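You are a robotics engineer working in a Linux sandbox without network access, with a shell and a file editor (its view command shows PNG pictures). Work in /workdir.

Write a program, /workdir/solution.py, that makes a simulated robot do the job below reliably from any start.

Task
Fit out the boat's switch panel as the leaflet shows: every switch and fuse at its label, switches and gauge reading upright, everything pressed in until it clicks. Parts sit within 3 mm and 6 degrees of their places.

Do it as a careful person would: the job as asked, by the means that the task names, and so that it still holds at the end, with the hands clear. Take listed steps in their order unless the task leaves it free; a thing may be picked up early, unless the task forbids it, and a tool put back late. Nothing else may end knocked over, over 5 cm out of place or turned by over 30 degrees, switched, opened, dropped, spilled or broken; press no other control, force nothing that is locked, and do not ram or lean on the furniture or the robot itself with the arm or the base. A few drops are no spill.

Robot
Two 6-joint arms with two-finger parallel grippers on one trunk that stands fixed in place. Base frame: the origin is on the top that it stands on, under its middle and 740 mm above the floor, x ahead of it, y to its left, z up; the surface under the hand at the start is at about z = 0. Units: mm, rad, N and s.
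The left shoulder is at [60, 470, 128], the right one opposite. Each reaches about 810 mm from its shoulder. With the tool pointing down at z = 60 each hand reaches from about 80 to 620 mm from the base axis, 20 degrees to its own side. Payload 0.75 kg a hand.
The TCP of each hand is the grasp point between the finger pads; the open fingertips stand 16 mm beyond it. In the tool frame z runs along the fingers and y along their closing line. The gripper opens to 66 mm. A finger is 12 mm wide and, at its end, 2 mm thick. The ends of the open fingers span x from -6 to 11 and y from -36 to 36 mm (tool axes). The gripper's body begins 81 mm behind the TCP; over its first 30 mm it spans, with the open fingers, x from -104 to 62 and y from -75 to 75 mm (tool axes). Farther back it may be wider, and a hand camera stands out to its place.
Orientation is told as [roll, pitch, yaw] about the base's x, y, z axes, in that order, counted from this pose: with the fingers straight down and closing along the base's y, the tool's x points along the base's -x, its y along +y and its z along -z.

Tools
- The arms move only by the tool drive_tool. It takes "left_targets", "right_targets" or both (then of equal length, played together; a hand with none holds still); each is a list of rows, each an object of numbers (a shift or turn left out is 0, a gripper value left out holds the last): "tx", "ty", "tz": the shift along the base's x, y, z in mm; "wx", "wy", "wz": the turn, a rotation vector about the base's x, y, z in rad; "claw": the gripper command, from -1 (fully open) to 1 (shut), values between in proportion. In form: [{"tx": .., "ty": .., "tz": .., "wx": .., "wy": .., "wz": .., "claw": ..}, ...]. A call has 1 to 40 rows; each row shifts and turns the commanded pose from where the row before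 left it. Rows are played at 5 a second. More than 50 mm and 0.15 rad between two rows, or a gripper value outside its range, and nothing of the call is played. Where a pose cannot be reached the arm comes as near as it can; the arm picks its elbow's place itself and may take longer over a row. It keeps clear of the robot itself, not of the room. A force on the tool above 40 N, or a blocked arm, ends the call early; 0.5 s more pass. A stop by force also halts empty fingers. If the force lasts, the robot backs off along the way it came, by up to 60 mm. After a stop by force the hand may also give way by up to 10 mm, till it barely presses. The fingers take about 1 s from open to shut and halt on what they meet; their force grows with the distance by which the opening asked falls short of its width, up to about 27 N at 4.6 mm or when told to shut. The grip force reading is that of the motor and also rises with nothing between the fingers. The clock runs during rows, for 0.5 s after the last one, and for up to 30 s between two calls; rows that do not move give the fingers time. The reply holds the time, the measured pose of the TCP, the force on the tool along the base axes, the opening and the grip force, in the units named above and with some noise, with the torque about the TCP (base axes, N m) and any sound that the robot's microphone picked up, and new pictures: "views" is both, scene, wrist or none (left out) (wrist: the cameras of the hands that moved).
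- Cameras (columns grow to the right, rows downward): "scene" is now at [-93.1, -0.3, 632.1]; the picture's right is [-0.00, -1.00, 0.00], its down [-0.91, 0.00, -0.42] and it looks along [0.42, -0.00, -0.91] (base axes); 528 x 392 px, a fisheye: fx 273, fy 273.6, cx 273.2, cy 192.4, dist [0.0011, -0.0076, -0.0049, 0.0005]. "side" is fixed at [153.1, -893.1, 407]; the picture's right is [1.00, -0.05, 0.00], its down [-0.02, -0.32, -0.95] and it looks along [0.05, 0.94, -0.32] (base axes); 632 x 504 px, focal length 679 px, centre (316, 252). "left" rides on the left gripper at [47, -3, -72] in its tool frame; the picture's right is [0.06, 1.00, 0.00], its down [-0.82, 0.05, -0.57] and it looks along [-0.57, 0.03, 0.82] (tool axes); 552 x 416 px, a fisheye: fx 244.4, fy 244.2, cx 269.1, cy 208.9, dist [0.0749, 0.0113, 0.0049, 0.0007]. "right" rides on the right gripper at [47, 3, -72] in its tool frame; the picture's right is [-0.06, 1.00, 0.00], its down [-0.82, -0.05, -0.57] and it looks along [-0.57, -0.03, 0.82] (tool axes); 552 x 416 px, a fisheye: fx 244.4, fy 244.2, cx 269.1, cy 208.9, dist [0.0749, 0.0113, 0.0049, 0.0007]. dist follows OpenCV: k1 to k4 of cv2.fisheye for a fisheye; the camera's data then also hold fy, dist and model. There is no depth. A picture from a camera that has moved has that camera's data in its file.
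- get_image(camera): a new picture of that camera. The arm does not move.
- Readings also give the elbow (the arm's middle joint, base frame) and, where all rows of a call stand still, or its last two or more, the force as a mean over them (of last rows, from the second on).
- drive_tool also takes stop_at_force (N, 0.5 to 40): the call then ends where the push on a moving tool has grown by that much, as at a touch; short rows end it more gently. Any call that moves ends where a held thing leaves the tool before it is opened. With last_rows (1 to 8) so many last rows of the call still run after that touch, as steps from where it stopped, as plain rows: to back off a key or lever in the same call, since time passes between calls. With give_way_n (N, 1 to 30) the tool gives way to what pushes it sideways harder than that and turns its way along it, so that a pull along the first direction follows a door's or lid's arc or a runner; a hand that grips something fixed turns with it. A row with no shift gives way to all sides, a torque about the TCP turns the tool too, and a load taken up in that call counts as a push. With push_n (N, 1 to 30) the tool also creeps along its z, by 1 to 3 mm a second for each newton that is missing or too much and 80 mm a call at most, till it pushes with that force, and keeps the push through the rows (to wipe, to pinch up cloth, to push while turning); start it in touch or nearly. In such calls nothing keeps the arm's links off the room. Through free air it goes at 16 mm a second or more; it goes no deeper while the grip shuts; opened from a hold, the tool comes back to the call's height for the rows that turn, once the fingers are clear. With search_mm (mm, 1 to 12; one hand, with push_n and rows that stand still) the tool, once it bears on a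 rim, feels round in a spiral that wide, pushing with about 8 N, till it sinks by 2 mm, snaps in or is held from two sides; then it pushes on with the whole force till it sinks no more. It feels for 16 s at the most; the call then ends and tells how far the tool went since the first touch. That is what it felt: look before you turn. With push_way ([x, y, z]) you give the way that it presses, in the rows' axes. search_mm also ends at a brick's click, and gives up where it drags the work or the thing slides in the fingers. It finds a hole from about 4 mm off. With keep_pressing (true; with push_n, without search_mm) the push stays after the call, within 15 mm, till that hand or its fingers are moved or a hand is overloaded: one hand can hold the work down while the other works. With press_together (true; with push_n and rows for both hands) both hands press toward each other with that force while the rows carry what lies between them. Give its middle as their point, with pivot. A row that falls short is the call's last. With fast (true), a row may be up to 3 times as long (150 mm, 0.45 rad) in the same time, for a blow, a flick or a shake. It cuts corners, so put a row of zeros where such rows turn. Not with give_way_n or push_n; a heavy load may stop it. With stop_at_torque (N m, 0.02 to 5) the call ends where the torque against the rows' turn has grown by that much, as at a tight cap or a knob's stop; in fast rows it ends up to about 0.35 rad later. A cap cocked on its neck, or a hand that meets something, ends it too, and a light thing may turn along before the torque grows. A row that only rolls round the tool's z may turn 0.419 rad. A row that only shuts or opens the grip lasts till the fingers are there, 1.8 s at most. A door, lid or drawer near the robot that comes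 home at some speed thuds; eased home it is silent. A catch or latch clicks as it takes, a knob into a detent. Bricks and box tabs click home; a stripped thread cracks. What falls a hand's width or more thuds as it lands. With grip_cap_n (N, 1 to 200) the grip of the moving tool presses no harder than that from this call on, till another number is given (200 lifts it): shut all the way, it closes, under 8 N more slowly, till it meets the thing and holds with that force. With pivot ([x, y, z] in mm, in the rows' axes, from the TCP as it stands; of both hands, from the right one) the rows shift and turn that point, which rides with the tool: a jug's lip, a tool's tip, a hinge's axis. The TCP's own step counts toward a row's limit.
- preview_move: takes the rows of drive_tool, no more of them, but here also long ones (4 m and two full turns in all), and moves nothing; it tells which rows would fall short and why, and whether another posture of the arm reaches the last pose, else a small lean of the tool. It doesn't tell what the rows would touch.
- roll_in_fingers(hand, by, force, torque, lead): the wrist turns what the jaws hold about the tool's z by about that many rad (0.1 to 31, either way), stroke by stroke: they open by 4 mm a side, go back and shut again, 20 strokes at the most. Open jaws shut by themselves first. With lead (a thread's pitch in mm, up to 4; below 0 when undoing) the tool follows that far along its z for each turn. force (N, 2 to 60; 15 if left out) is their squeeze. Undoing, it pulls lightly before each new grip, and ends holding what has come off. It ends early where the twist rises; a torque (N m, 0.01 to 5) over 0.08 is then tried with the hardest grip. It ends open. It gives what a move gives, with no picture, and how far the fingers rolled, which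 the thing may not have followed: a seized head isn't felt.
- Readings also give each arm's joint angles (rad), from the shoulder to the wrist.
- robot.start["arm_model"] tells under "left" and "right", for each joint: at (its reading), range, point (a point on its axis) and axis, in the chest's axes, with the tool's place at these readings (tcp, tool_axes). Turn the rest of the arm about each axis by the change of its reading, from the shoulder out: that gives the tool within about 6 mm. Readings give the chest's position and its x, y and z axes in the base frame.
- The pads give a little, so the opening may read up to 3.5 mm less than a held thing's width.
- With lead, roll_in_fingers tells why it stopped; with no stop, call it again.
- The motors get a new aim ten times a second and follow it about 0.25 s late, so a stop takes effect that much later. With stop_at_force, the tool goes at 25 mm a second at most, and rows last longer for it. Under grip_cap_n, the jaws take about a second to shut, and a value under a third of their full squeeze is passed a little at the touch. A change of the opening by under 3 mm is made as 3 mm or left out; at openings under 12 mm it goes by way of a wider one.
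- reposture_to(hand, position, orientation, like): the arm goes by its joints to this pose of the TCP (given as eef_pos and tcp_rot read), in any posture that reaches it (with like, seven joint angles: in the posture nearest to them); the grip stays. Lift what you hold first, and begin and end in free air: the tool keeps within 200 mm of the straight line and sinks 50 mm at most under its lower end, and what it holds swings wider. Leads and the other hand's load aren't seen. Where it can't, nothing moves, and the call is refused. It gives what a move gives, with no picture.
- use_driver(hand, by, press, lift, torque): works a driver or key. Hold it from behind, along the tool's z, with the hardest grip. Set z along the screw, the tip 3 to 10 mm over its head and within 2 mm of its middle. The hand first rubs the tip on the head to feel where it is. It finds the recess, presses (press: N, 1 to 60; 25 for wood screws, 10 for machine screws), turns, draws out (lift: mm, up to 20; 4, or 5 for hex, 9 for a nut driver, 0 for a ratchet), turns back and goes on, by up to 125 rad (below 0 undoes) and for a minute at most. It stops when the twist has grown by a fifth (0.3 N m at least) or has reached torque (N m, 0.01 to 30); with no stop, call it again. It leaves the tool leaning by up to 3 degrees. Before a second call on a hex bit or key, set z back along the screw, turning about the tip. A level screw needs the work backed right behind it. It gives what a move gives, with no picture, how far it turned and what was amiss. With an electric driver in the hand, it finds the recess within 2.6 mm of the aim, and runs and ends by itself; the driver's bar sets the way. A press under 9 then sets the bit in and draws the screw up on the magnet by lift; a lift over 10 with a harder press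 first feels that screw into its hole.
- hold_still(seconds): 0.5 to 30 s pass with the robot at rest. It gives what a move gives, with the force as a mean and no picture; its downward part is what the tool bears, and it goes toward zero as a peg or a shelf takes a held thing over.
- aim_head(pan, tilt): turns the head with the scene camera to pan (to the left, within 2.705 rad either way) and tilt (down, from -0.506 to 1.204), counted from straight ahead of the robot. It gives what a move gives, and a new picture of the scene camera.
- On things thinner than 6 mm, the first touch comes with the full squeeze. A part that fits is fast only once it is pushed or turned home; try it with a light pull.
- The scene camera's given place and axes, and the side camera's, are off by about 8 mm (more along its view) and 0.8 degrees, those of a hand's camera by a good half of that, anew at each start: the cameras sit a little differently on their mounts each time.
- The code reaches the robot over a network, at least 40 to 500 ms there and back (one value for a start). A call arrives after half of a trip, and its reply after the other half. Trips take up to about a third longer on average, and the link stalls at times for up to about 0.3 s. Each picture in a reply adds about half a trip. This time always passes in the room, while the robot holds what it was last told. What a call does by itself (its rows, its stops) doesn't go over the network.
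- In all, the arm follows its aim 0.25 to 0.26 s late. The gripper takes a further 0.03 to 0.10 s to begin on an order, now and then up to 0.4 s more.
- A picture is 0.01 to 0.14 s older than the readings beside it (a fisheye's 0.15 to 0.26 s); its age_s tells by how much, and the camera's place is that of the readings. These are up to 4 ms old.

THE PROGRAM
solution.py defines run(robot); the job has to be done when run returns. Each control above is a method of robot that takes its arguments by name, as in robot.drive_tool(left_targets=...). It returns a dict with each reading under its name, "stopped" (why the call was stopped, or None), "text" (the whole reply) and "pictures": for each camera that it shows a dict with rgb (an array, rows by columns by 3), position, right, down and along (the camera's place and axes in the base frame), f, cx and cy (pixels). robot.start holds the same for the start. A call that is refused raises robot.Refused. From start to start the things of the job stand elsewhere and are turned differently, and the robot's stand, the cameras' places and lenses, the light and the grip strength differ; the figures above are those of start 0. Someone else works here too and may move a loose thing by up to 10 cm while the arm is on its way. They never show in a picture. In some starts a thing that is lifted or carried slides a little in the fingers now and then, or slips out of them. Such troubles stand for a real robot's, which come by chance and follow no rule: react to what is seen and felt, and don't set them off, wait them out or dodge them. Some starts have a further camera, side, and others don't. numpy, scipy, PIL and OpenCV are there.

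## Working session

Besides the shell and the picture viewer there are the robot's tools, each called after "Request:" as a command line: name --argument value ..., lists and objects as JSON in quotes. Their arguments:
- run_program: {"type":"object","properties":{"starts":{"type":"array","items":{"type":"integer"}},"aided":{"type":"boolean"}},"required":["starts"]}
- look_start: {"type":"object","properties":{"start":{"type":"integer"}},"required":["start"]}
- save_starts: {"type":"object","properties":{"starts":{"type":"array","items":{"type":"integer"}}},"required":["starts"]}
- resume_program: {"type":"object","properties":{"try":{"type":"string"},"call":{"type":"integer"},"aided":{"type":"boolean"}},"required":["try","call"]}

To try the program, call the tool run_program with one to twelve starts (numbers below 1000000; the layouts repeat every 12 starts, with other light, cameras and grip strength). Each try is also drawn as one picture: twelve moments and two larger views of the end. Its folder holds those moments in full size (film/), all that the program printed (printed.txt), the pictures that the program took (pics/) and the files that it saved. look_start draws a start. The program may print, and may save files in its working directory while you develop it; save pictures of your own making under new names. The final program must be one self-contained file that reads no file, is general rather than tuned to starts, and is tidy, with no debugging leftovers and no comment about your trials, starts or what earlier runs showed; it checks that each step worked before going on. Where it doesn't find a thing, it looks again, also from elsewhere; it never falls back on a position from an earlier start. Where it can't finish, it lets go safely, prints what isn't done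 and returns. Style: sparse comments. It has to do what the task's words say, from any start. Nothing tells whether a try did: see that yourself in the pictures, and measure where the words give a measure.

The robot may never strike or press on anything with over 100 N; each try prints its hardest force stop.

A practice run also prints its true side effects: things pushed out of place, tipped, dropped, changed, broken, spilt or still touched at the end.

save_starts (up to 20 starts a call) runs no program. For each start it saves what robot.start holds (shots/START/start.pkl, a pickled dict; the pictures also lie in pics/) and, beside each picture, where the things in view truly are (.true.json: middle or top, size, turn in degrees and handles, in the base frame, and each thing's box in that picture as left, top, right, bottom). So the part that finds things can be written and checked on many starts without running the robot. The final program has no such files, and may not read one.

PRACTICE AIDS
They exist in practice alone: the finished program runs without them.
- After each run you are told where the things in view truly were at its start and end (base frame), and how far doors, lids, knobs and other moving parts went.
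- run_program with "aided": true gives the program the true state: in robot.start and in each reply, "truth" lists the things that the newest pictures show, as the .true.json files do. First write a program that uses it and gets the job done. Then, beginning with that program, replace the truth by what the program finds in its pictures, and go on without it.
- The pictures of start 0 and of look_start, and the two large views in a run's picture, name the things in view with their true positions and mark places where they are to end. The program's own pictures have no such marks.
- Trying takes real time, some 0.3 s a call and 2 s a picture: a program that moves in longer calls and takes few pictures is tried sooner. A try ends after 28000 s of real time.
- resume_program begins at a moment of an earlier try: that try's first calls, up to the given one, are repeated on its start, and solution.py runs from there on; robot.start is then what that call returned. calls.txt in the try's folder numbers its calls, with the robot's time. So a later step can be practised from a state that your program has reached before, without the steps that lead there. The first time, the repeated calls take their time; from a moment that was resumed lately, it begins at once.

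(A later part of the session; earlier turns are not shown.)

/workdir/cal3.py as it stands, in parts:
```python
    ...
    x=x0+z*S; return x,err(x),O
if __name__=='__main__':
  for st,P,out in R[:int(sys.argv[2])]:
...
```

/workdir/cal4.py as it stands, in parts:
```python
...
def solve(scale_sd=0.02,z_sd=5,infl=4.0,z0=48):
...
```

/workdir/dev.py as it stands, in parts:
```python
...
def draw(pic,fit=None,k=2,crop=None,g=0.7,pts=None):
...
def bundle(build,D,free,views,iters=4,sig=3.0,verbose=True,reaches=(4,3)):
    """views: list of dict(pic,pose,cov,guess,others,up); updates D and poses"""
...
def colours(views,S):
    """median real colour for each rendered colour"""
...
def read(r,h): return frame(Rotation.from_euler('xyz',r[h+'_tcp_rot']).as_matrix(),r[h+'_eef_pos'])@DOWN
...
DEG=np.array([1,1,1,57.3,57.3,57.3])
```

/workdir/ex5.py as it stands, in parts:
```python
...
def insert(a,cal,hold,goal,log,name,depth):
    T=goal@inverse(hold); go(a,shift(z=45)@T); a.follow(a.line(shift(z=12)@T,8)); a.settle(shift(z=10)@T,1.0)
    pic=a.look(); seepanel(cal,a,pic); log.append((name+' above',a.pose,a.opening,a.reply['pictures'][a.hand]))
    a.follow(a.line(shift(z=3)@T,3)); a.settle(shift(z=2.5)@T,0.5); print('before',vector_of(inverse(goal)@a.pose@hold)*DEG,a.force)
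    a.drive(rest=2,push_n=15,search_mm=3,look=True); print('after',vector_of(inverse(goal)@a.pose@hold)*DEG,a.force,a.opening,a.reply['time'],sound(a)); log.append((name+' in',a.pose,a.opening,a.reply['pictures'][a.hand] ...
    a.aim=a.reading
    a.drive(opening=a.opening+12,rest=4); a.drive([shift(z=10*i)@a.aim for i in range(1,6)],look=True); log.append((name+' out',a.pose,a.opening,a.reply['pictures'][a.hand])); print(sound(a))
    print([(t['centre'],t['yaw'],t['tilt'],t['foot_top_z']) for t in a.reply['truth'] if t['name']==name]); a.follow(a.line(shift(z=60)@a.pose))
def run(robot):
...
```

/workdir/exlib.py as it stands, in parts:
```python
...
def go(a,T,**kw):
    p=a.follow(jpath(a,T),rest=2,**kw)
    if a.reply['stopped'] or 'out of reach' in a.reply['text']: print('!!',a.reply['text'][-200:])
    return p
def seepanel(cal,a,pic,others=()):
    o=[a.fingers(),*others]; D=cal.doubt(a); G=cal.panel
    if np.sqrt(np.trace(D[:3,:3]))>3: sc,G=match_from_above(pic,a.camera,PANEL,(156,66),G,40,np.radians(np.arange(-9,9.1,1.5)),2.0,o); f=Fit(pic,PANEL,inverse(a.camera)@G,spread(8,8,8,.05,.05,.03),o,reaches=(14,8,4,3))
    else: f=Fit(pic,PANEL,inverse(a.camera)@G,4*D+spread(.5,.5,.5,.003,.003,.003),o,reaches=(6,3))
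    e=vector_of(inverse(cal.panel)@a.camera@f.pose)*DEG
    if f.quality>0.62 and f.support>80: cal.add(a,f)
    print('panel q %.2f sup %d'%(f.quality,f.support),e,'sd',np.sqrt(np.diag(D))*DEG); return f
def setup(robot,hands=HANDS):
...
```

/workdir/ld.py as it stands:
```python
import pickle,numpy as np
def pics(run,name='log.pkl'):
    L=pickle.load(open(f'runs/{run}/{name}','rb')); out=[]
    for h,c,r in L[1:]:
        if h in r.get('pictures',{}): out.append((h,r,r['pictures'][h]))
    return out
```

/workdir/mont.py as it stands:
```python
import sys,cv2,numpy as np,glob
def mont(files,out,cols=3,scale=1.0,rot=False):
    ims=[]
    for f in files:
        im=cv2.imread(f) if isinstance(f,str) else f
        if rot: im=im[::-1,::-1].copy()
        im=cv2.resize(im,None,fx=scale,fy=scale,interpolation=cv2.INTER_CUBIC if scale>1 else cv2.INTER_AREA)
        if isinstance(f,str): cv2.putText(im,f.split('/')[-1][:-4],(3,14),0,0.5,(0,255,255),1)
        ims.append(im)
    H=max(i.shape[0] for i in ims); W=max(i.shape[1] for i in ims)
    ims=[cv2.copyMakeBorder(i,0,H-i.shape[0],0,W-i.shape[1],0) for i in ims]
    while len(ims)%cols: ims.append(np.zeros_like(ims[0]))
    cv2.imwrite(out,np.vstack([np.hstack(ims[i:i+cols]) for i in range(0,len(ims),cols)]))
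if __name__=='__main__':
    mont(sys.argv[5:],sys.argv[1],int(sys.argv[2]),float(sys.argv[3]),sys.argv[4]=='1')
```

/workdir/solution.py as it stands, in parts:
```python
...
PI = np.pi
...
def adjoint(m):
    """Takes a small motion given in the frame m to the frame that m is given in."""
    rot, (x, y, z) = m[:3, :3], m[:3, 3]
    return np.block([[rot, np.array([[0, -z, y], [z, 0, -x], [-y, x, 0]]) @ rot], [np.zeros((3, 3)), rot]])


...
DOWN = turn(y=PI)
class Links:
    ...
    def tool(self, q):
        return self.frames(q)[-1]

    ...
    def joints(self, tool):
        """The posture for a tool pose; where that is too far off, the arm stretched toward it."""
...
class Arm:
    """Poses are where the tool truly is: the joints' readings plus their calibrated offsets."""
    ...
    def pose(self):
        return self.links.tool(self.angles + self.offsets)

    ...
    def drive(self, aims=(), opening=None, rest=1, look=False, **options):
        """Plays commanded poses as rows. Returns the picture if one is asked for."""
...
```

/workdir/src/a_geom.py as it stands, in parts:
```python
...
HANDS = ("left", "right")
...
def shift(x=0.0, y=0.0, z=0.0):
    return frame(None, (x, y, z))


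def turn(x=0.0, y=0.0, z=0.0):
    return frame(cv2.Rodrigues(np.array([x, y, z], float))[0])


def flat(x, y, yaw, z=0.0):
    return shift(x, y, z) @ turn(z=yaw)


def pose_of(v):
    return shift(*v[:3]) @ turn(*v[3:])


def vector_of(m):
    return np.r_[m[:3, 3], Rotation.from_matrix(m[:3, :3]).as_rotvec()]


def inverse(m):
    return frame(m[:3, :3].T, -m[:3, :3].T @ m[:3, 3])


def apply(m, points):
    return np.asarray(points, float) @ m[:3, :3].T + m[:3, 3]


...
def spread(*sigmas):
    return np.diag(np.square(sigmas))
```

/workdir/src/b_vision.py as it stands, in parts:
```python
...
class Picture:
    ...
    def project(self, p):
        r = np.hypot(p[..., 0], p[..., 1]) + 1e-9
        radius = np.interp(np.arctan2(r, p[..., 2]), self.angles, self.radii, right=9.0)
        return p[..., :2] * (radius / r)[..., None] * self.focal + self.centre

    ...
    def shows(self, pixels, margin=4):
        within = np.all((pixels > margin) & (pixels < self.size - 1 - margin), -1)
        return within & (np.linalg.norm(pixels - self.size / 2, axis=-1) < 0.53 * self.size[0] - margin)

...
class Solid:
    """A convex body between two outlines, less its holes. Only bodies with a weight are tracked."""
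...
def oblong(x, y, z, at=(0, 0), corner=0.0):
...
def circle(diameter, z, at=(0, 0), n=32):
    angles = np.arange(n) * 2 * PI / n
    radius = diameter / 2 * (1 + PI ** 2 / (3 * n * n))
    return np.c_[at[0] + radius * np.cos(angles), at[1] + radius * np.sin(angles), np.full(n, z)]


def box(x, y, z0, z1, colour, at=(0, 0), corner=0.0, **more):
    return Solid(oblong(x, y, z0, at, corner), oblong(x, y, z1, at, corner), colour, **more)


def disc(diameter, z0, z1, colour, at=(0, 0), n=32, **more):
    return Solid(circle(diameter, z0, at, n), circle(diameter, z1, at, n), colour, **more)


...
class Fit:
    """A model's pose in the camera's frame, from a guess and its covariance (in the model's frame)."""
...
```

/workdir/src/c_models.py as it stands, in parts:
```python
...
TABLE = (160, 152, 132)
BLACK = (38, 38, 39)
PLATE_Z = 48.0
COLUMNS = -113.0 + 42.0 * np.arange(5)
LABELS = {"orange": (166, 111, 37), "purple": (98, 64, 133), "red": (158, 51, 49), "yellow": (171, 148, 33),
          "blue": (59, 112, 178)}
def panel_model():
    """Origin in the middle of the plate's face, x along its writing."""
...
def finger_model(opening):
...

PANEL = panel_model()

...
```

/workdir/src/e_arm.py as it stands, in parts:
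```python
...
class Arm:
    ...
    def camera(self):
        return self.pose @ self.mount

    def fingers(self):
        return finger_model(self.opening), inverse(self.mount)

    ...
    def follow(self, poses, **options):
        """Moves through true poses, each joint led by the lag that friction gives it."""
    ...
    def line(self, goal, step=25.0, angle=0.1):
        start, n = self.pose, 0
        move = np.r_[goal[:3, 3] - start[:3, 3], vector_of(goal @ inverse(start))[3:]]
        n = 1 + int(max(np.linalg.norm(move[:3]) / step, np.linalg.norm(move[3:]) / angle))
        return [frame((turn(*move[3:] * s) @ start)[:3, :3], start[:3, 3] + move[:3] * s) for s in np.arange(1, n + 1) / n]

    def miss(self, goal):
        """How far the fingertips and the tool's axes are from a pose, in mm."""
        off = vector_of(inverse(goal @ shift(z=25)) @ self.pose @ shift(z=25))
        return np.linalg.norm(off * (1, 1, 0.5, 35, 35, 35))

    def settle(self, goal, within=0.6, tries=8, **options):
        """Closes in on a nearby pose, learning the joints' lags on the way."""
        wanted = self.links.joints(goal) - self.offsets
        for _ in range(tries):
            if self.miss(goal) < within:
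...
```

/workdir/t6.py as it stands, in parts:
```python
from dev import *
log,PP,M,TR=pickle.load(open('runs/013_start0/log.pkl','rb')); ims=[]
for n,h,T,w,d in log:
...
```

View /workdir/v/a.png

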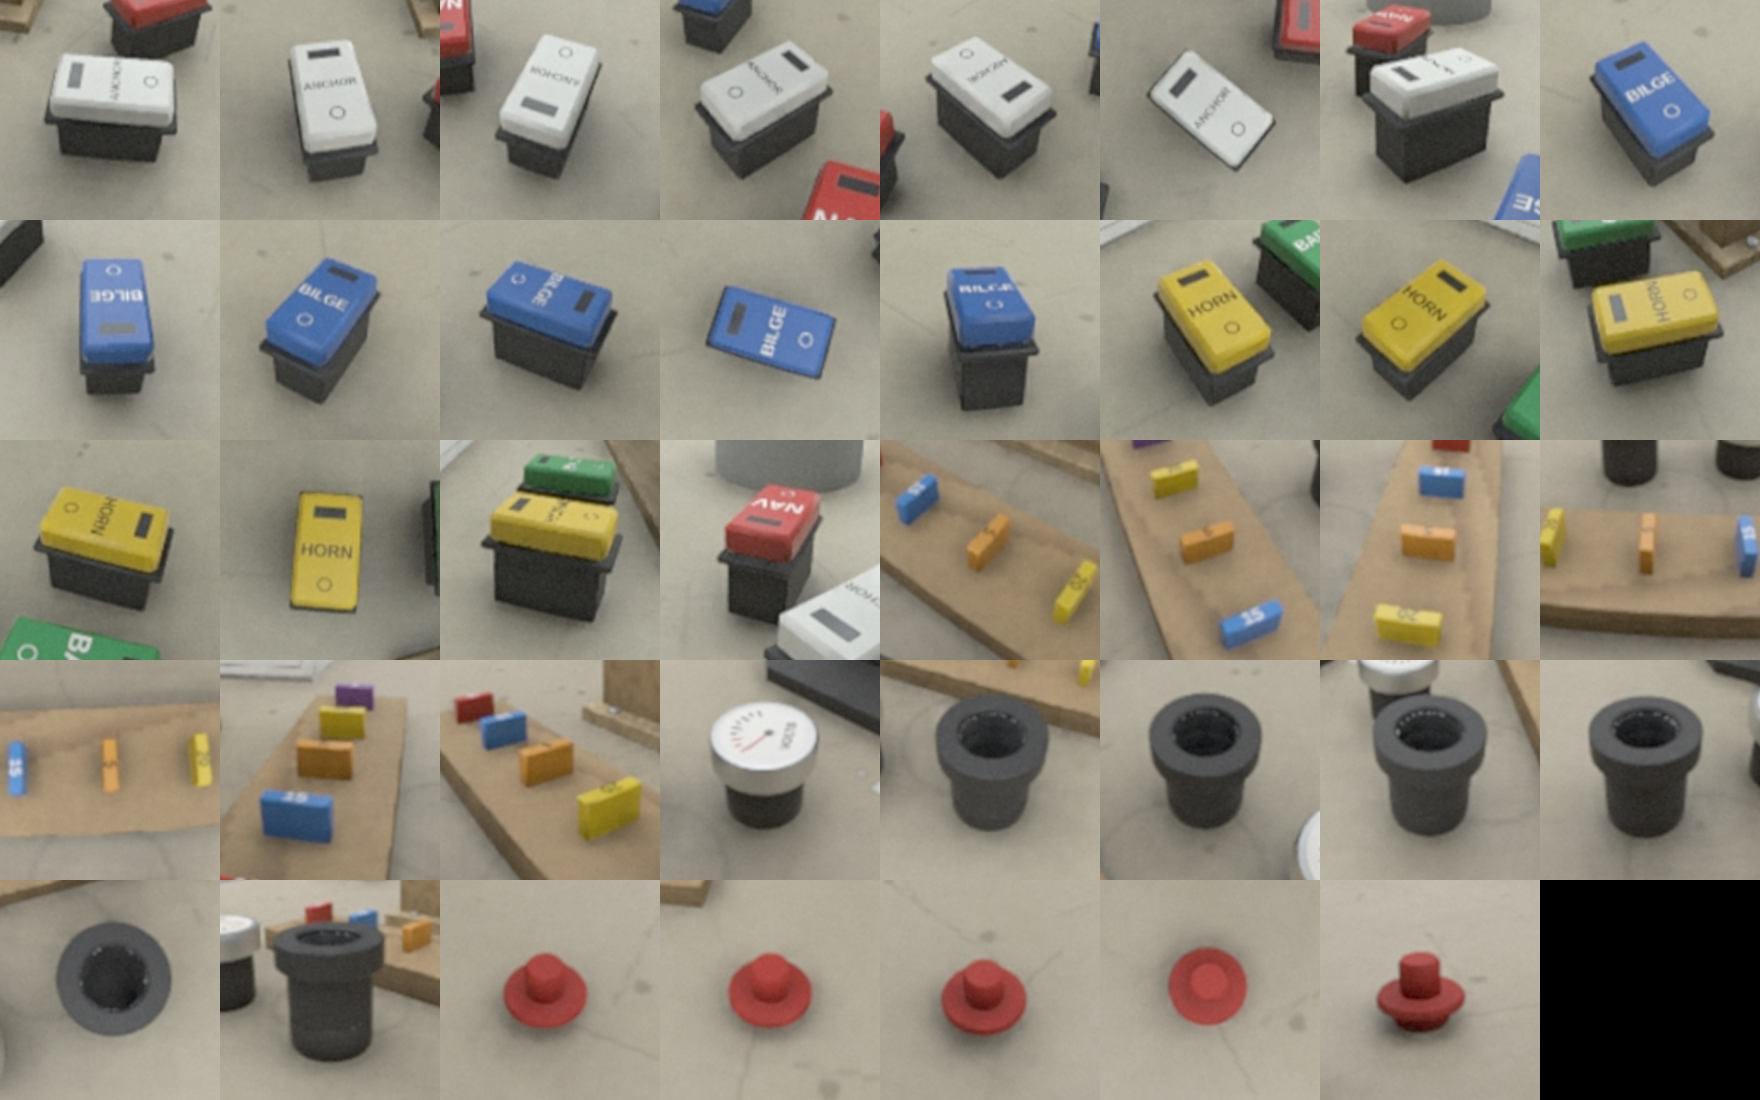

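```bash
cd /workdir; export OMP_NUM_THREADS=1; cat > m_parts2.py <<'E'
from dev import *
DK=(46,46,46)
COL=dict(red=(165,48,45),white=(200,203,200),blue=(45,85,160),green=(35,115,60),yellow=(180,155,25),orange=(190,120,35),purple=(105,60,150))
def moved(m,*outlines): return [apply(m,o) for o in outlines]
def switch(D,c):
    m=shift(y=D['cy'],z=D['top'])@turn(x=D['tilt']/20)
    o=lambda i,z:oblong(D['cw']-2*i,D['cl']-2*i,z,corner=D['cr']-i)
    return [box(D['bw'],D['bl'],0,D['bh'],DK),box(D['fw'],D['fl'],D['bh'],D['ft'],DK,corner=1.0),
      Solid(*moved(m,o(0,-10),o(0,-D['r'])),c),Solid(*moved(m,o(0,-D['r']),o(D['r'],0)),c),
      Solid(*moved(m,oblong(D['ww'],D['wl'],-0.02,(0,D['wy'])),oblong(D['ww'],D['wl'],0.02,(0,D['wy']))),(70,70,70),weight=0.5)]
def fuse(D,c):
    return [box(D['l'],D['t'],7,D['top'],c)]
def outlet(D,c):
    return [disc(D['bd'],0,D['bh'],(50,50,50)),disc(D['fd'],D['bh'],D['top'],(62,62,64),holes=[disc(D['hd'],10,D['top'],(22,22,22))])]
def gauge(D,c):
    return [disc(D['bd'],0,D['bh'],(46,46,46)),disc(D['fd'],D['bh'],D['top']-D['r'],(175,172,165)),Solid(circle(D['fd'],D['top']-D['r']),circle(D['fd']-2*D['r'],D['top']),(230,230,232))]
def cap(D,c):
    c=(145,42,42)
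    return [disc(D['pd'],0,D['z0'],c),disc(D['fd'],D['z0'],D['z1'],c),disc(D['kd'],D['z1'],D['top'],c)]
CASES={'switch':(switch,dict(bw=21,bl=36,bh=21,fw=24,fl=44,ft=24,cw=22,cl=39,top=33.7,tilt=-0.5,cy=0,r=1.0,cr=2.6,ww=12,wl=4,wy=13)),
 'fuse':(fuse,dict(l=19,t=5,top=19)),'outlet':(outlet,dict(bd=28.4,bh=29.6,top=39,hd=21,fd=36)),'gauge':(gauge,dict(bd=28.4,bh=24,top=34,fd=36,r=1)),'cap':(cap,dict(pd=19.6,z0=8,z1=11,kd=14,top=23,fd=30))}
def kind(n): return n.split()[-1]
def model(n,D=None): b,D0=CASES[kind(n)]; return b(D or D0,COL.get(n.split()[0]))
def views(kd,run):
    log,PP,M,TR=pickle.load(open(f'runs/{run}/log.pkl','rb')); G={n:flat(*t['centre'][:2],np.radians(t['yaw']),t['foot_top_z'][0]) for n,t in TR.items() if kind(n) in CASES}; V=[]
    t=TR['fuse stand']; stand=([box(180,50,0,14,(165,135,100))],flat(*t['centre'][:2],np.radians(t['yaw'])))
    for n0,h,T,w,d in log:
        m=M[HANDS.index(h)]; C=inverse(T@m); pic=Picture(d)
        for n in G:
            p=apply(C@G[n],[0,0,15])
            if kind(n)!=kd or np.linalg.norm(p)>175 or not pic.shows(pic.project(p),50): continue
            o=[(finger_model(w),inverse(m)),(stand[0],C@stand[1]),(PANEL,C@PP)]+[(model(k),C@G[k]) for k in G if k!=n]
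            V.append(dict(pic=pic,name=(run,n),C=C,G=G[n],pose=C@G[n],guess=C@G[n],cov=spread(1.5,1.5,.7,.01,.01,.02),others=o,up=C[:3,2],ground=(150,146,132)))
    return V
if __name__=='__main__':
  ims=[]
  for kd in sys.argv[1].split(','):
    V=views(kd,'013_start0')+views(kd,'013_start12'); b,D=CASES[kd]
    for it in range(5):
        Hs=[]
        for v in V:
            f=Fit(v['pic'],model(v['name'][1]),v['guess'],v['cov'],v['others'],v['up'],v['ground'],reaches=(5,3) if it==0 else (3,),start=v['pose']); v['pose']=f.pose; v['fit']=f
        if it==0: V=[v for v in V if v['fit'].support>8 and v['fit'].quality>0.4]
        for name in {v['name'] for v in V}:
            W=[v for v in V if v['name']==name]; I=[np.linalg.inv(np.linalg.inv(v['fit'].information+1e-3*np.eye(6))+spread(.25,.25,.25,.003,.003,.003)) for v in W]
            e=[vector_of(inverse(v['C']@v['G'])@v['pose']) for v in W]; P=np.linalg.inv(spread(3,3,.05,.001,.001,.05))
            x=np.linalg.solve(sum(I)+P,sum(i@k for i,k in zip(I,e)))
            for v in W: v['G']=v['G']@pose_of(x); v['guess']=v['C']@v['G']; v['cov']=spread(.4,.4,.3,.004,.004,.006)
        # per colour groups share dimensions
        groups={}
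        for v in V: groups.setdefault(v['name'][1],[]).append(v)
        res=[]
        for n,W in groups.items():
            E=dict(D); bundle(lambda d:model(n,d),E,list(D),W,1,1.0,False,(3,)); res.append((len(W),E))
            if it==4 and len(groups)>1: print(n,len(W),' '.join(f'{k}={x:.1f}' for k,x in E.items()))
        for k in D: D[k]=sum(n*E[k] for n,E in res)/sum(n for n,E in res)
    print(kd,len(V),'q',np.mean([v['fit'].quality for v in V]).round(2),' '.join(f'{k}={x:.2f}' for k,x in D.items()))
    print('scatter',np.std([vector_of(inverse(v['guess'])@v['pose']) for v in V],0)*DEG)
    for n,W in groups.items():
        print(n,end=': '); colours(W[::2],model(n)) if len(sys.argv)>2 else print()
    for v in V[::max(1,len(V)//6)][:6]:
        c=v['pic'].project(apply(v['pose'],[0,0,15])); ims.append(draw(v['pic'],v['fit'],2.6,(*c,55),0.6))
  mont(ims,'v/a.png',6)
E
time python m_parts2.py switch,fuse,outlet,gauge,cap
```

```text
white rocker switch 21 bw=20.0 bl=35.5 bh=22.3 fw=23.8 fl=43.8 ft=24.1 cw=22.0 cl=38.7 top=35.6 tilt=-0.1 cy=0.0 r=2.4 cr=2.2 ww=11.6 wl=4.4 wy=12.6
red rocker switch 8 bw=20.1 bl=35.6 bh=22.4 fw=24.0 fl=44.0 ft=24.0 cw=21.9 cl=39.1 top=35.4 tilt=0.1 cy=0.0 r=2.2 cr=2.2 ww=11.7 wl=4.3 wy=12.9
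blue rocker switch 17 bw=20.0 bl=35.6 bh=22.4 fw=23.9 fl=43.8 ft=23.9 cw=22.0 cl=39.0 top=35.4 tilt=-0.2 cy=0.2 r=2.4 cr=2.3 ww=11.5 wl=4.3 wy=12.4
yellow rocker switch 12 bw=20.1 bl=35.6 bh=22.0 fw=23.7 fl=43.8 ft=23.9 cw=21.7 cl=39.0 top=35.4 tilt=-0.3 cy=0.2 r=2.6 cr=2.2 ww=11.6 wl=4.4 wy=12.3
green rocker switch 4 bw=19.9 bl=35.7 bh=22.4 fw=24.0 fl=43.7 ft=23.9 cw=22.0 cl=39.2 top=35.7 tilt=-0.5 cy=0.0 r=2.3 cr=2.6 ww=11.3 wl=4.6 wy=12.5
switch 62 q 0.78 bw=20.03 bl=35.58 bh=22.29 fw=23.86 fl=43.84 ft=24.00 cw=21.93 cl=38.93 top=35.49 tilt=-0.16 cy=0.09 r=2.40 cr=2.25 ww=11.58 wl=4.38 wy=12.53
scatter [0.33 0.24 0.19 0.05 0.07 0.07]
white rocker switch: 
red rocker switch: 
blue rocker switch: 
yellow rocker switch: 
green rocker switch: 
blue fuse 14 l=18.6 t=4.6 top=18.9
orange fuse 11 l=18.6 t=4.7 top=18.8
yellow fuse 10 l=18.5 t=4.7 top=18.8
purple fuse 14 l=18.6 t=4.6 top=18.9
red fuse 5 l=18.6 t=4.7 top=19.0
fuse 54 q 0.55 l=18.60 t=4.65 top=18.87
scatter [0.25 0.14 0.1  0.01 0.02 0.02]
blue fuse: 
orange fuse: 
yellow fuse: 
purple fuse: 
red fuse: 
outlet 20 q 0.89 bd=28.33 bh=29.58 top=38.13 hd=21.84 fd=35.89
scatter [0.49 0.41 0.16 0.05 0.06 0.01]
power outlet: 
gauge 15 q 0.81 bd=28.07 bh=22.28 top=33.37 fd=34.01 r=-0.28
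scatter [0.25 0.33 0.18 0.08 0.06 0.01]
volt gauge: 
cap 12 q 0.78 pd=19.09 z0=7.59 z1=9.68 kd=13.10 top=22.09 fd=29.90
scatter [0.24 0.41 0.19 0.02 0.02 0.  ]
rubber dust cap: 
real	0m18.103s
user	0m17.747s
sys	0m0.372s
```

View /workdir/v/a.png

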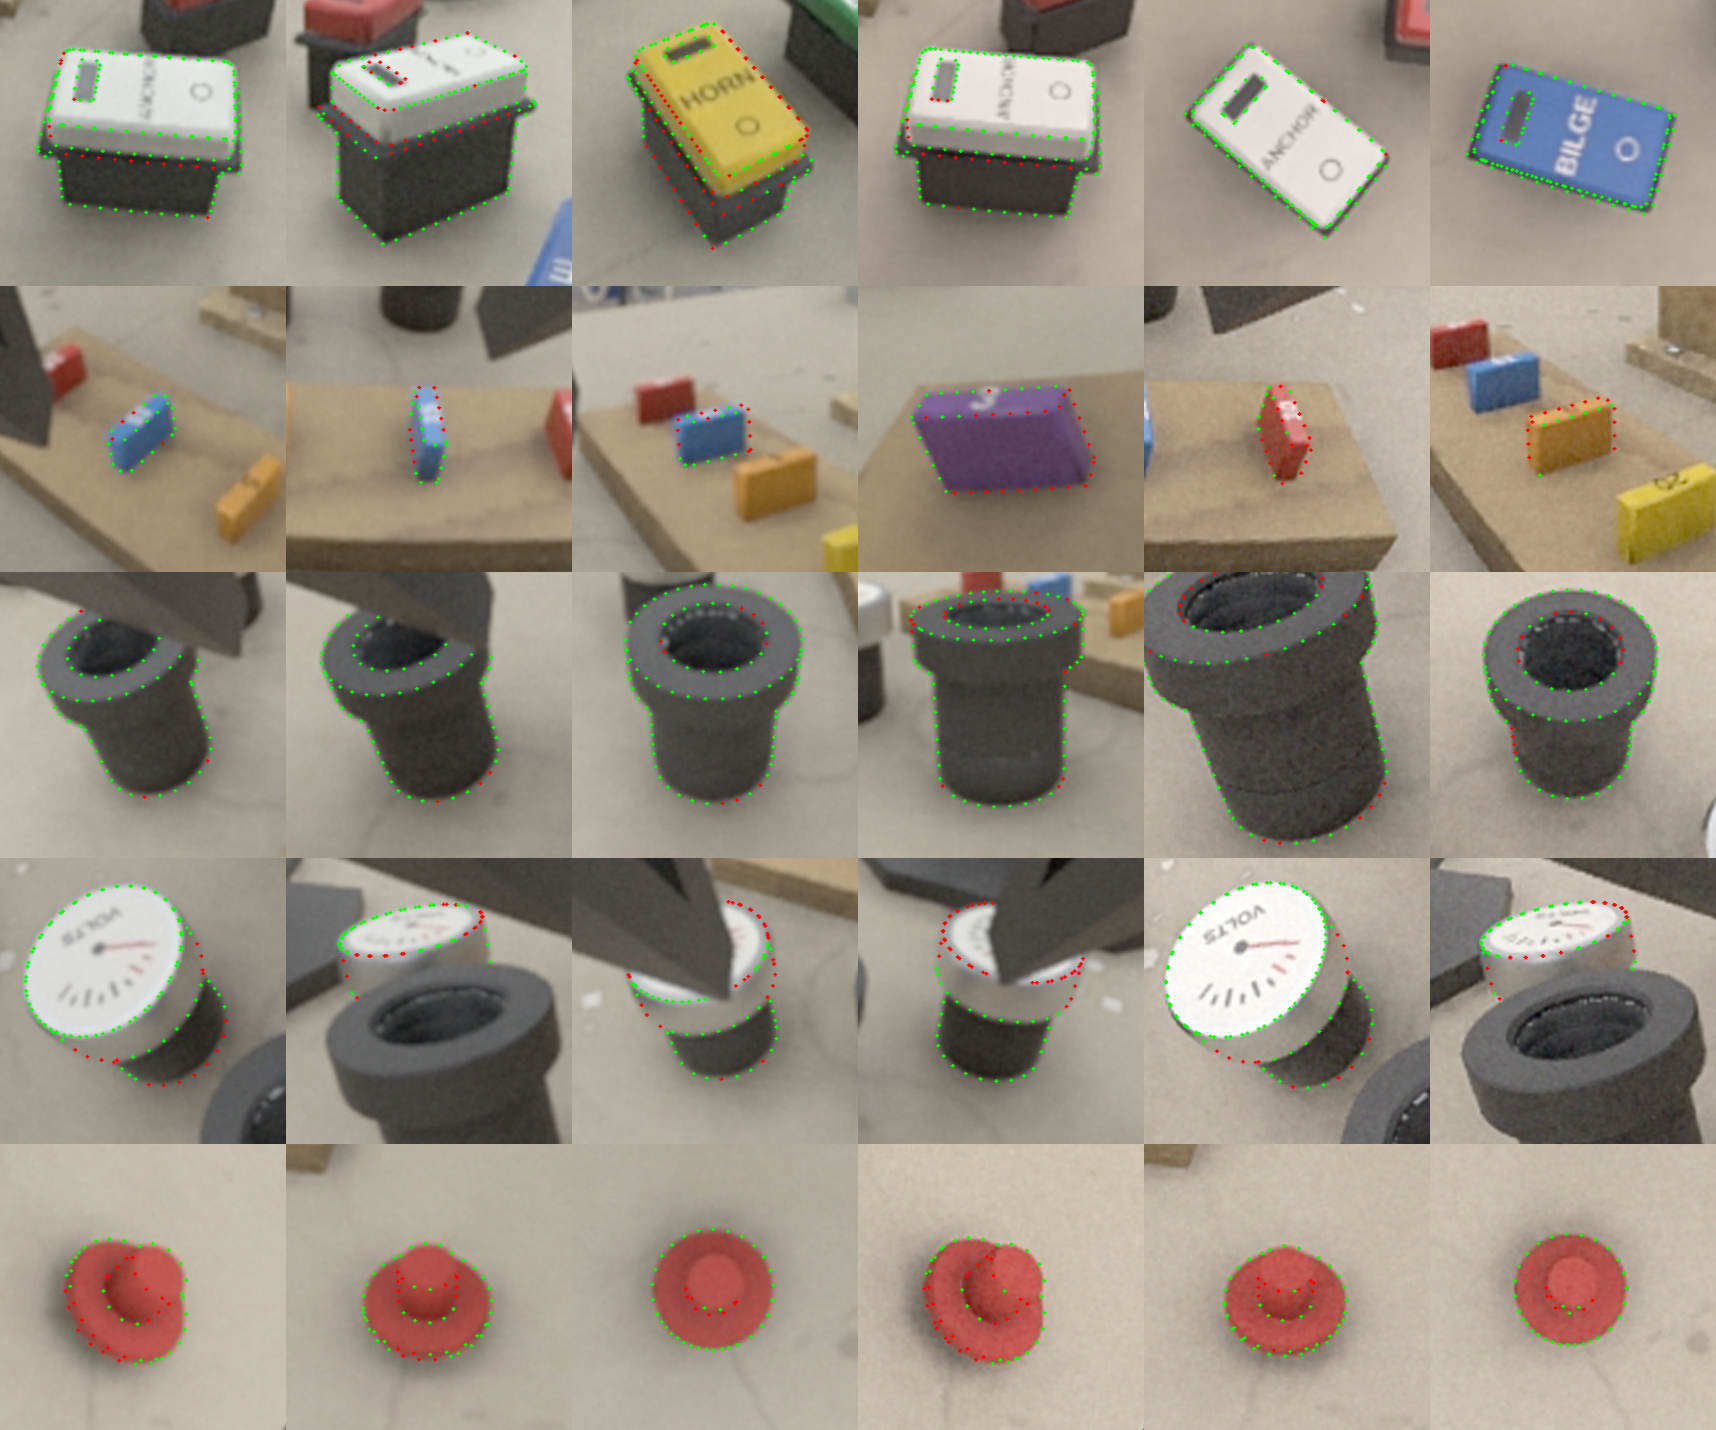

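```bash
cd /workdir; cat > ex7.py <<'E'
def run(robot):
    arms=[Arm(robot,h) for h in HANDS]; L,a=arms; go(L,flat(250,430,0,200)@DOWN)
    for p,tilt in (((230,-150,110),0),((180,-60,110),0),((200,70,110),0.3),((200,-290,90),0)):
      for back,hold,slow in ((np.array([8,40,22,12,14,12]),1,1),(np.array([8,40,22,12,14,12]),1,3),(np.array([12,48,28,16,20,16]),2,2)):
        T=flat(p[0],p[1],1.4,p[2])@turn(y=-tilt)@DOWN; go(a,shift(10,10,30)@T); go(a,T)
        want=a.links.joints(T); d=np.sign(a.links.joints(shift(z=-1)@T)-want); d[[0,3,5]]=1; d[1:3]=1
        aim=a.links.joints(a.aim); E=[]
        for i in range(6):
            b=d*back*1e-3
            a.drive([a.links.tool(aim-b)]*(1+hold)+[a.links.tool(aim-b*s) for s in np.linspace(1,0,slow+1)[1:]],rest=1)
            E.append(vector_of(inverse(T@shift(z=40))@a.pose@shift(z=40))*DEG); aim=aim+(want-a.angles)
        E=np.array(E); print(p,hold,slow,np.hypot(E[:,0],E[:,1]),E[:,2],np.abs(E[2:,3:]).max().round(2),((aim-want)*1e3).round())
        D=[]
        for dz in (1.5,3,4.5,10,20):
            a.drive([a.links.tool(aim+a.links.joints(shift(z=-dz)@T)-want)]); D.append(vector_of(inverse(shift(z=-dz)@T@shift(z=40))@a.pose@shift(z=40))[:3])
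        print('    down',np.array(D).T.round(1).tolist())
E
cat src/[a-e]_*.py exlib.py ex7.py > solution.py
```

```text
(no output)
```

Request:
run_program --starts '[0]'

```text
start 0: the program ran to its end; ended at 260 s after 159 calls; force stops 0; side effects: none; picture: runs/014_start0/film.png
truly, at the start (base frame, mm): red rocker switch middle [89.0, 114.0, 18.0], turned -53.0 degrees; white rocker switch middle [100.0, 169.0, 18.0], turned -85.0 degrees; blue rocker switch middle [118.0, 238.0, 18.0], turned -56.0 degrees; green rocker switch middle [321.0, 84.0, 18.0], turned -105.0 degrees; yellow rocker switch middle [329.0, 135.0, 18.0], turned -108.0 degrees; orange fuse middle [214.0, -266.0, 17.0], turned -94.0 degrees; purple fuse middle [281.0, -271.0, 17.0], turned -94.0 degrees; red fuse middle [146.0, -262.0, 17.0], turned -94.0 degrees; yellow fuse middle [248.0, -269.0, 17.0], turned -94.0 degrees; blue fuse middle [180.0, -264.0, 17.0], turned -94.0 degrees; volt gauge middle [164.0, -344.0, 17.0], turned -104.0 degrees; power outlet middle [223.0, -339.0, 20.0], turned -101.0 degrees; rubber dust cap middle [336.0, -349.0, 12.0], turned -66.0 degrees; switch panel leaflet middle [488.0, -34.0, 133.0], turned -96.0 degrees; fuse stand middle [214.0, -266.0, 7.0], turned -4.0 degrees
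truly, at the end (base frame, mm): red rocker switch middle [89.0, 114.0, 18.0], turned -53.0 degrees; white rocker switch middle [100.0, 169.0, 18.0], turned -85.0 degrees; blue rocker switch middle [118.0, 238.0, 18.0], turned -56.0 degrees; green rocker switch middle [321.0, 84.0, 18.0], turned -105.0 degrees; yellow rocker switch middle [329.0, 135.0, 18.0], turned -108.0 degrees; orange fuse middle [214.0, -266.0, 17.0], turned -94.0 degrees; purple fuse middle [281.0, -271.0, 17.0], turned -94.0 degrees; red fuse middle [146.0, -262.0, 17.0], turned -94.0 degrees; yellow fuse middle [248.0, -269.0, 17.0], turned -94.0 degrees; blue fuse middle [180.0, -264.0, 17.0], turned -94.0 degrees; volt gauge middle [164.0, -344.0, 17.0], turned -104.0 degrees; power outlet middle [223.0, -339.0, 20.0], turned -101.0 degrees; rubber dust cap middle [336.0, -349.0, 12.0], turned -66.0 degrees; fuse stand middle [214.0, -266.0, 7.0], turned -4.0 degrees; switch panel leaflet middle [488.0, -34.0, 133.0], turned -96.0 degrees
.  3. -2.  1.]
    down [[1.5, 0.9, 0.4, -1.1, -0.3], [0.8, 0.5, 0.3, -0.1, -0.0], [2.0, 1.0, 0.7, -0.7, -0.8]]
(230, -150, 110) 1 3 [0.53 1.3  0.94 0.12 0.71 0.56] [-8.51  1.1   0.3   0.3  -0.9   0.6 ] 0.23 [ 1. -5. -1.  3. -0. -2.]
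    down [[0.8, 0.8, 1.2, -0.1, 0.6], [0.1, 0.1, 0.3, -0.2, 0.3], [0.3, -0.5, -0.9, -0.1, -1.4]]
(230, -150, 110) 2 2 [1.47 1.35 1.35 1.44 0.5  0.66] [-8.21  0.8  -0.5  -0.7   0.3   0.4 ] 0.4 [ 6. -1. -2.  1. -0.  7.]
    down [[-0.2, 0.0, -0.0, -0.3, -0.2], [1.4, 1.6, 1.9, 1.8, 2.1], [0.3, -0.1, 0.2, -0.4, -0.9]]
(180, -60, 110) 1 1 [0.83 1.22 1.28 1.86 0.6  0.96] [-10.91   1.8    3.8   -3.9    1.8   -0.1 ] 0.4 [ 5. -4. -5.  2.  1.  3.]
    down [[0.5, 0.2, -0.1, -0.1, 0.2], [0.8, 0.8, 0.9, 1.1, 0.9], [-0.1, -1.3, -0.9, -1.3, -1.3]]
(180, -60, 110) 1 3 [1.29 0.6  0.27 0.34 0.25 0.72] [-8.91 -0.1   0.1  -1.6   0.8   0.2 ] 0.17 [ 3. -3.  1.  3. -3.  1.]
    down [[0.4, 0.1, -0.7, -0.2, 0.9], [0.4, 0.4, 0.4, 0.7, 0.7], [0.5, 0.5, -0.0, 0.5, 0.4]]
(180, -60, 110) 2 2 [1.43 1.2  0.99 0.99 1.22 0.57] [-9.61 -0.4   1.1  -0.2   0.1  -0.3 ] 0.23 [ 2.  0. -5.  2.  1.  3.]
    down [[-0.5, -0.5, -0.0, 0.1, 0.4], [-0.2, 0.2, 0.2, 0.2, 0.3], [0.3, -0.2, -0.6, 0.1, 0.5]]
(200, 70, 110) 1 1 [3.44 1.34 1.17 0.74 2.35 0.27] [-9.56  1.39 -1.24 -0.71 -0.88 -2.14] 0.27 [  1.  -1.   1.  -1. -11.   8.]
    down [[0.6, 0.2, 0.8, 0.2, 0.5], [-0.3, -0.1, -0.2, 0.0, -0.0], [1.0, 1.7, 2.4, 2.0, 2.4]]
(200, 70, 110) 1 3 [2.95 0.8  0.7  1.51 0.91 1.08] [-8.94 -1.32  1.26  0.96 -2.08 -0.04] 0.38 [ 5. -3. -5.  0. -1.  4.]
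    down [[0.7, 0.8, 0.6, -1.3, -0.1], [0.1, 0.2, 0.3, 0.3, 0.3], [2.5, 1.5, 1.4, 0.4, 0.7]]
(200, 70, 110) 2 2 [3.69 1.75 1.86 1.12 1.86 1.  ] [-10.01  -1.13   0.53  -0.35   1.86  -1.03] 0.23 [-1. -6.  0.  8. -3. -0.]
    down [[-0.2, 0.1, 0.8, 0.4, 0.3], [1.4, 1.6, 1.5, 1.5, 1.7], [1.0, 0.7, 0.9, -0.5, -0.8]]
(200, -290, 90) 1 1 [1.73 1.35 0.98 0.25 1.2  1.77] [-0.5  0.2  0.7 -0.5  0.4 -0.1] 0.52 [10.  8. -9.  5.  2. 15.]
    down [[1.8, 1.1, 0.4, -1.8, -1.9], [1.1, 1.6, 1.2, 0.1, 0.2], [2.4, 1.7, 0.4, -1.1, -0.7]]
(200, -290, 90) 1 3 [0.43 1.52 0.92 0.78 0.62 0.58] [ 0.7 -1.2 -0.6 -0.3 -0.  -0. ] 0.23 [ 1. -1.  5.  1. -7.  2.]
    down [[-0.1, -0.6, 0.3, -0.7, -0.4], [0.6, 0.2, 0.7, 0.0, -0.6], [-0.3, 0.3, 0.2, 0.2, -0.2]]
(200, -290, 90) 2 2 [1.31 0.97 0.62 0.87 0.96 0.36] [-2.   1.1  0.3 -1.1  0.3  0.3] 0.4 [ 2. -3.  2.  5. -5.  3.]
    down [[-0.3, -0.2, -1.0, -1.2, -0.2], [0.2, 0.3, -0.0, -0.2, 0.5], [0.4, -0.2, -0.0, -0.5, -0.6]]
```

```bash
cd /workdir; cat $(ls -d runs/* | tail -1)/printed.txt | cut -c1-220
```

```text
(230, -150, 110) 1 1 [1.48 0.61 1.67 1.78 1.46 1.19] [-7.31 -0.8   0.8  -0.8  -0.5   0.4 ] 0.4 [-1.  1. -5.  3. -2.  1.]
    down [[1.5, 0.9, 0.4, -1.1, -0.3], [0.8, 0.5, 0.3, -0.1, -0.0], [2.0, 1.0, 0.7, -0.7, -0.8]]
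(230, -150, 110) 1 3 [0.53 1.3  0.94 0.12 0.71 0.56] [-8.51  1.1   0.3   0.3  -0.9   0.6 ] 0.23 [ 1. -5. -1.  3. -0. -2.]
    down [[0.8, 0.8, 1.2, -0.1, 0.6], [0.1, 0.1, 0.3, -0.2, 0.3], [0.3, -0.5, -0.9, -0.1, -1.4]]
(230, -150, 110) 2 2 [1.47 1.35 1.35 1.44 0.5  0.66] [-8.21  0.8  -0.5  -0.7   0.3   0.4 ] 0.4 [ 6. -1. -2.  1. -0.  7.]
    down [[-0.2, 0.0, -0.0, -0.3, -0.2], [1.4, 1.6, 1.9, 1.8, 2.1], [0.3, -0.1, 0.2, -0.4, -0.9]]
(180, -60, 110) 1 1 [0.83 1.22 1.28 1.86 0.6  0.96] [-10.91   1.8    3.8   -3.9    1.8   -0.1 ] 0.4 [ 5. -4. -5.  2.  1.  3.]
    down [[0.5, 0.2, -0.1, -0.1, 0.2], [0.8, 0.8, 0.9, 1.1, 0.9], [-0.1, -1.3, -0.9, -1.3, -1.3]]
(180, -60, 110) 1 3 [1.29 0.6  0.27 0.34 0.25 0.72] [-8.91 -0.1   0.1  -1.6   0.8   0.2 ] 0.17 [ 3. -3.  1.  3. -3.  1.]
    down [[0.4, 0.1, -0.7, -0.2, 0.9], [0.4, 0.4, 0.4, 0.7, 0.7], [0.5, 0.5, -0.0, 0.5, 0.4]]
(180, -60, 110) 2 2 [1.43 1.2  0.99 0.99 1.22 0.57] [-9.61 -0.4   1.1  -0.2   0.1  -0.3 ] 0.23 [ 2.  0. -5.  2.  1.  3.]
    down [[-0.5, -0.5, -0.0, 0.1, 0.4], [-0.2, 0.2, 0.2, 0.2, 0.3], [0.3, -0.2, -0.6, 0.1, 0.5]]
(200, 70, 110) 1 1 [3.44 1.34 1.17 0.74 2.35 0.27] [-9.56  1.39 -1.24 -0.71 -0.88 -2.14] 0.27 [  1.  -1.   1.  -1. -11.   8.]
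    down [[0.6, 0.2, 0.8, 0.2, 0.5], [-0.3, -0.1, -0.2, 0.0, -0.0], [1.0, 1.7, 2.4, 2.0, 2.4]]
(200, 70, 110) 1 3 [2.95 0.8  0.7  1.51 0.91 1.08] [-8.94 -1.32  1.26  0.96 -2.08 -0.04] 0.38 [ 5. -3. -5.  0. -1.  4.]
    down [[0.7, 0.8, 0.6, -1.3, -0.1], [0.1, 0.2, 0.3, 0.3, 0.3], [2.5, 1.5, 1.4, 0.4, 0.7]]
(200, 70, 110) 2 2 [3.69 1.75 1.86 1.12 1.86 1.  ] [-10.01  -1.13   0.53  -0.35   1.86  -1.03] 0.23 [-1. -6.  0.  8. -3. -0.]
    down [[-0.2, 0.1, 0.8, 0.4, 0.3], [1.4, 1.6, 1.5, 1.5, 1.7], [1.0, 0.7, 0.9, -0.5, -0.8]]
(200, -290, 90) 1 1 [1.73 1.35 0.98 0.25 1.2  1.77] [-0.5  0.2  0.7 -0.5  0.4 -0.1] 0.52 [10.  8. -9.  5.  2. 15.]
    down [[1.8, 1.1, 0.4, -1.8, -1.9], [1.1, 1.6, 1.2, 0.1, 0.2], [2.4, 1.7, 0.4, -1.1, -0.7]]
(200, -290, 90) 1 3 [0.43 1.52 0.92 0.78 0.62 0.58] [ 0.7 -1.2 -0.6 -0.3 -0.  -0. ] 0.23 [ 1. -1.  5.  1. -7.  2.]
    down [[-0.1, -0.6, 0.3, -0.7, -0.4], [0.6, 0.2, 0.7, 0.0, -0.6], [-0.3, 0.3, 0.2, 0.2, -0.2]]
(200, -290, 90) 2 2 [1.31 0.97 0.62 0.87 0.96 0.36] [-2.   1.1  0.3 -1.1  0.3  0.3] 0.4 [ 2. -3.  2.  5. -5.  3.]
    down [[-0.3, -0.2, -1.0, -1.2, -0.2], [0.2, 0.3, -0.0, -0.2, 0.5], [0.4, -0.2, -0.0, -0.5, -0.6]]
```

```bash
cd /workdir; python - <<'E'
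s=open('src/c_models.py').read()
a=s.index("PANEL = panel_model()")
new='''def switch_model(colour):
    def cap(inset, z):
        return oblong(22 - 2 * inset, 39 - 2 * inset, z, corner=2.4 - inset)

    return [box(20, 35.7, 0, 22.2, DARK), box(23.9, 43.9, 22.2, 24, DARK, corner=1),
            Solid(cap(0, 24.6), cap(0, 33.1), colour), Solid(cap(0, 33.1), cap(2, 35.1), colour),
            box(11.6, 4.4, 35.08, 35.12, (70, 70, 70), (0, 12.5), weight=0.4)]


def fuse_model(colour):
    return [box(18.65, 4.7, 7.1, 18.9, colour)] + [box(5.2, 0.8, 0, 7.1, STEEL, (x, 0), weight=0.4) for x in (-4.7, 4.7)]


def gauge_model():
    return [disc(28.1, 0, 22.4, DARK), disc(35.5, 22.4, 32.4, STEEL, weight=0.15), disc(34.5, 32.4, 33.4, (228, 228, 230))]


def outlet_model():
    return [disc(28.3, 0, 29.6, (50, 50, 50)), disc(35.9, 29.6, 38.2, (62, 62, 64), holes=[disc(21.8, 10, 38.2, (22, 22, 22))])]


def cap_model(colour):
    return [disc(19.3, 0, 7.8, colour), disc(29.9, 7.8, 10, colour), disc(13.3, 10, 22.2, colour)]


'''
s=s[:a]+new+s[a:]
s=s.replace('BLACK = (38, 38, 39)\n','BLACK = (38, 38, 39)\nDARK = (46, 46, 46)\nSTEEL = (178, 176, 170)\n')
s=s.replace('LABELS = {','''COLOURS = {"red": (160, 48, 45), "white": (200, 203, 200), "blue": (45, 90, 165), "green": (35, 115, 60),
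           "yellow": (180, 155, 25), "orange": (185, 115, 35), "purple": (100, 58, 145)}
LABELS = {''')
open('src/c_models.py','w').write(s)
s=open('src/e_arm.py').read()
s=s.replace('''    def miss(self, goal):
        """How far the fingertips and the tool's axes are from a pose, in mm."""
        off = vector_of(inverse(goal @ shift(z=25)) @ self.pose @ shift(z=25))
        return np.linalg.norm(off * (1, 1, 0.5, 35, 35, 35))
''','''    def miss(self, goal):
        """How far the work beyond the fingertips is from where it would be at a pose, in mm."""
        off = vector_of(self.pose @ inverse(goal))[3:]
        return np.linalg.norm(np.r_[(apply(self.pose, (0, 0, 35)) - apply(goal, (0, 0, 35))) * (1, 1, 0.5), 25 * off])

    def relax(self, **options):
        """Takes the strain out of the joints, so that they do not creep."""
        return self.drive([self.links.tool(self.angles + self.lags.mean(0))], **options)
''')
open('src/e_arm.py','w').write(s)
E
cat > ex8.py <<'E'
def sound(a): 
    t=a.reply['text']; return t[t.index('head pan'):].split('\n',1)[-1].replace('\n',' | ') if t.count('\n',t.index('head pan')) else ''
def run(robot):
    arms,cal=setup(robot); L,Rr=arms; log=[]; placed=[]
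    J=[(L,c+' rocker switch',switch_model(COLOURS[c]),26.5,54,0,t,(x,10,-20.7),22.2,0) for c,x,t in zip(('red','white','blue','green','yellow'),COLUMNS,(0,0,0,.3,.35))][::2]
    J+=[(Rr,c+' fuse',fuse_model(COLOURS[c]),12,16,1,t,(x,-32,0),7,0) for c,x,t in zip(LABELS,COLUMNS,(.38,.3,0,0,0))][::2]
    J+=[(Rr,'volt gauge',gauge_model(),25.5,48,1,-.2,(107,29,-22.4),22.4,.1),(Rr,'power outlet',outlet_model(),32,48,1,0,(107,-29,-29.6),29.6,.1),(Rr,'rubber dust cap',cap_model(COLOURS['red']),13,28,1,0,(107,-29,0.8),7.8,.1)]
    try:
      for a,name,S,tip,op,flip,phi,at,depth,lean in J:
        print('==',name); t=cal.truth[name]; X=flat(*t['centre'][:2],np.radians(t['yaw'] if 'cap' not in name else -90),t['foot_top_z'][0])
        if 'gauge' in name: X=X@turn(z=0.9)
        def look(tag):
            pic=a.relax(look=True); log.append((name,tag,a.pose,a.mount,a.opening,a.reply['pictures'][a.hand])); return pic
        def grasp(X): return X@turn(z=PI*flip)@shift(z=tip+5.3*abs(np.sin(phi))+3*np.cos(phi))@turn(y=-phi)@DOWN@shift(-3.3,0,-13)
        G=grasp(X); go(a,shift(z=170-G[2,3])@G,opening=op); a.follow(a.line(shift(z=22)@G,12)); a.settle(shift(z=20)@G,1.0); pic=look('pre')
        f=Fit(pic,S,inverse(a.camera)@X,spread(2,2,.7,.005,.005,.03),[a.fingers()],ground=TABLE if 'fuse' not in name else (165,135,100)); d=vector_of(inverse(X)@a.camera@f.pose); print('pre q %.2f'%f.quality,d*DEG); X=a.camera@f.pose
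        G=grasp(X); a.follow(a.line(shift(z=1)@G,5)); a.settle(G,0.6); a.relax(opening=0,rest=6); hold=inverse(a.pose)@X; print('grip',a.opening,vector_of(inverse(G)@a.pose)*DEG)
        a.follow(a.line(shift(z=35)@a.pose,6)); pic=look('held')
        def inhand(pic,hold,others):
            A=adjoint(inverse(hold)@shift(3,0,13)); g=inverse(a.mount)@hold
            f=Fit(pic,S,g,A@spread(1,.5,.8,.01,.03,.03)@A.T,[a.fingers(),*others],inverse(a.camera)[:3,2],TABLE); print('  hold q %.2f'%f.quality,vector_of(inverse(g)@f.pose)*DEG,'sd',np.sqrt(np.diag(f.covariance))*DEG); return a.mount@f.pose
        hold=inhand(pic,hold,[]); a.follow(a.line(shift(z=150-a.pose[2,3])@a.pose))
        def tool(z,lean=0,side=0):
            seat=cal.panel@shift(*at)@turn(z=0.9 if 'gauge' in name else 0); return seat@shift(0,-side,depth+z)@turn(x=-lean)@inverse(hold)
        go(a,tool(45)); a.follow(a.line(tool(9,lean,lean*6),8)); a.settle(tool(8,lean,lean*6),1.0); pic=look('above'); held=(S,inverse(a.mount)@hold); O=[(s,inverse(a.camera)@cal.panel@p) for s,p in placed]
        seepanel(cal,a,pic,[held]+O); hold=inhand(pic,hold,[(PANEL,inverse(a.camera)@cal.panel)]+O)
        def state(tag): print('  ',tag,vector_of(inverse(cal.panel@shift(*at)@turn(z=0.9 if 'gauge' in name else 0))@a.pose@hold)*DEG,a.force,a.opening,sound(a))
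        z0=1.5+14*lean; a.follow(a.line(tool(z0+1,lean,lean*6),3)); ok=a.settle(tool(z0,lean,lean*6),0.45,14); state('hover %s'%ok)
        a.follow([tool(z,lean,lean*6*np.clip((z+1.5)/2,0,1)) for z in np.arange(z0,-4.1,-1.0)]); state('in')
        if (inverse(cal.panel@shift(*at))@a.pose@hold)[2,3]>depth-2: print('   BLOCKED')
        else:
          a.follow([tool(-4-s*(depth-7),lean*max(0,1-2*s)) for s in np.linspace(0.1,1,8)]); state('deep')
          for z in np.arange(-depth+1,-depth-14,-1.5):
            a.follow([tool(z)],rest=2); state('z%.1f'%(z+depth))
            if 'heard' in a.reply['text'] or a.force[2]>30 or a.reply['stopped']: break
        a.relax(); a.drive(opening=a.opening+10,rest=4); a.follow(a.line(a.pose@shift(z=-25),6)); look('out'); placed.append((S,shift(*at)))
        print('  ',[(t['centre'],t['yaw'],t['tilt'],t['foot_top_z']) for t in a.reply['truth'] if t['name']==name],apply(cal.panel,at)); a.follow(a.line(shift(z=150-a.pose[2,3])@a.pose))
        if 'yellow r' in name: go(a,a.home)
    finally: pickle.dump((log,cal.panel),open('log.pkl','wb'))
E
cat src/[a-e]_*.py exlib.py ex8.py > solution.py
```

```text
(no output)
```

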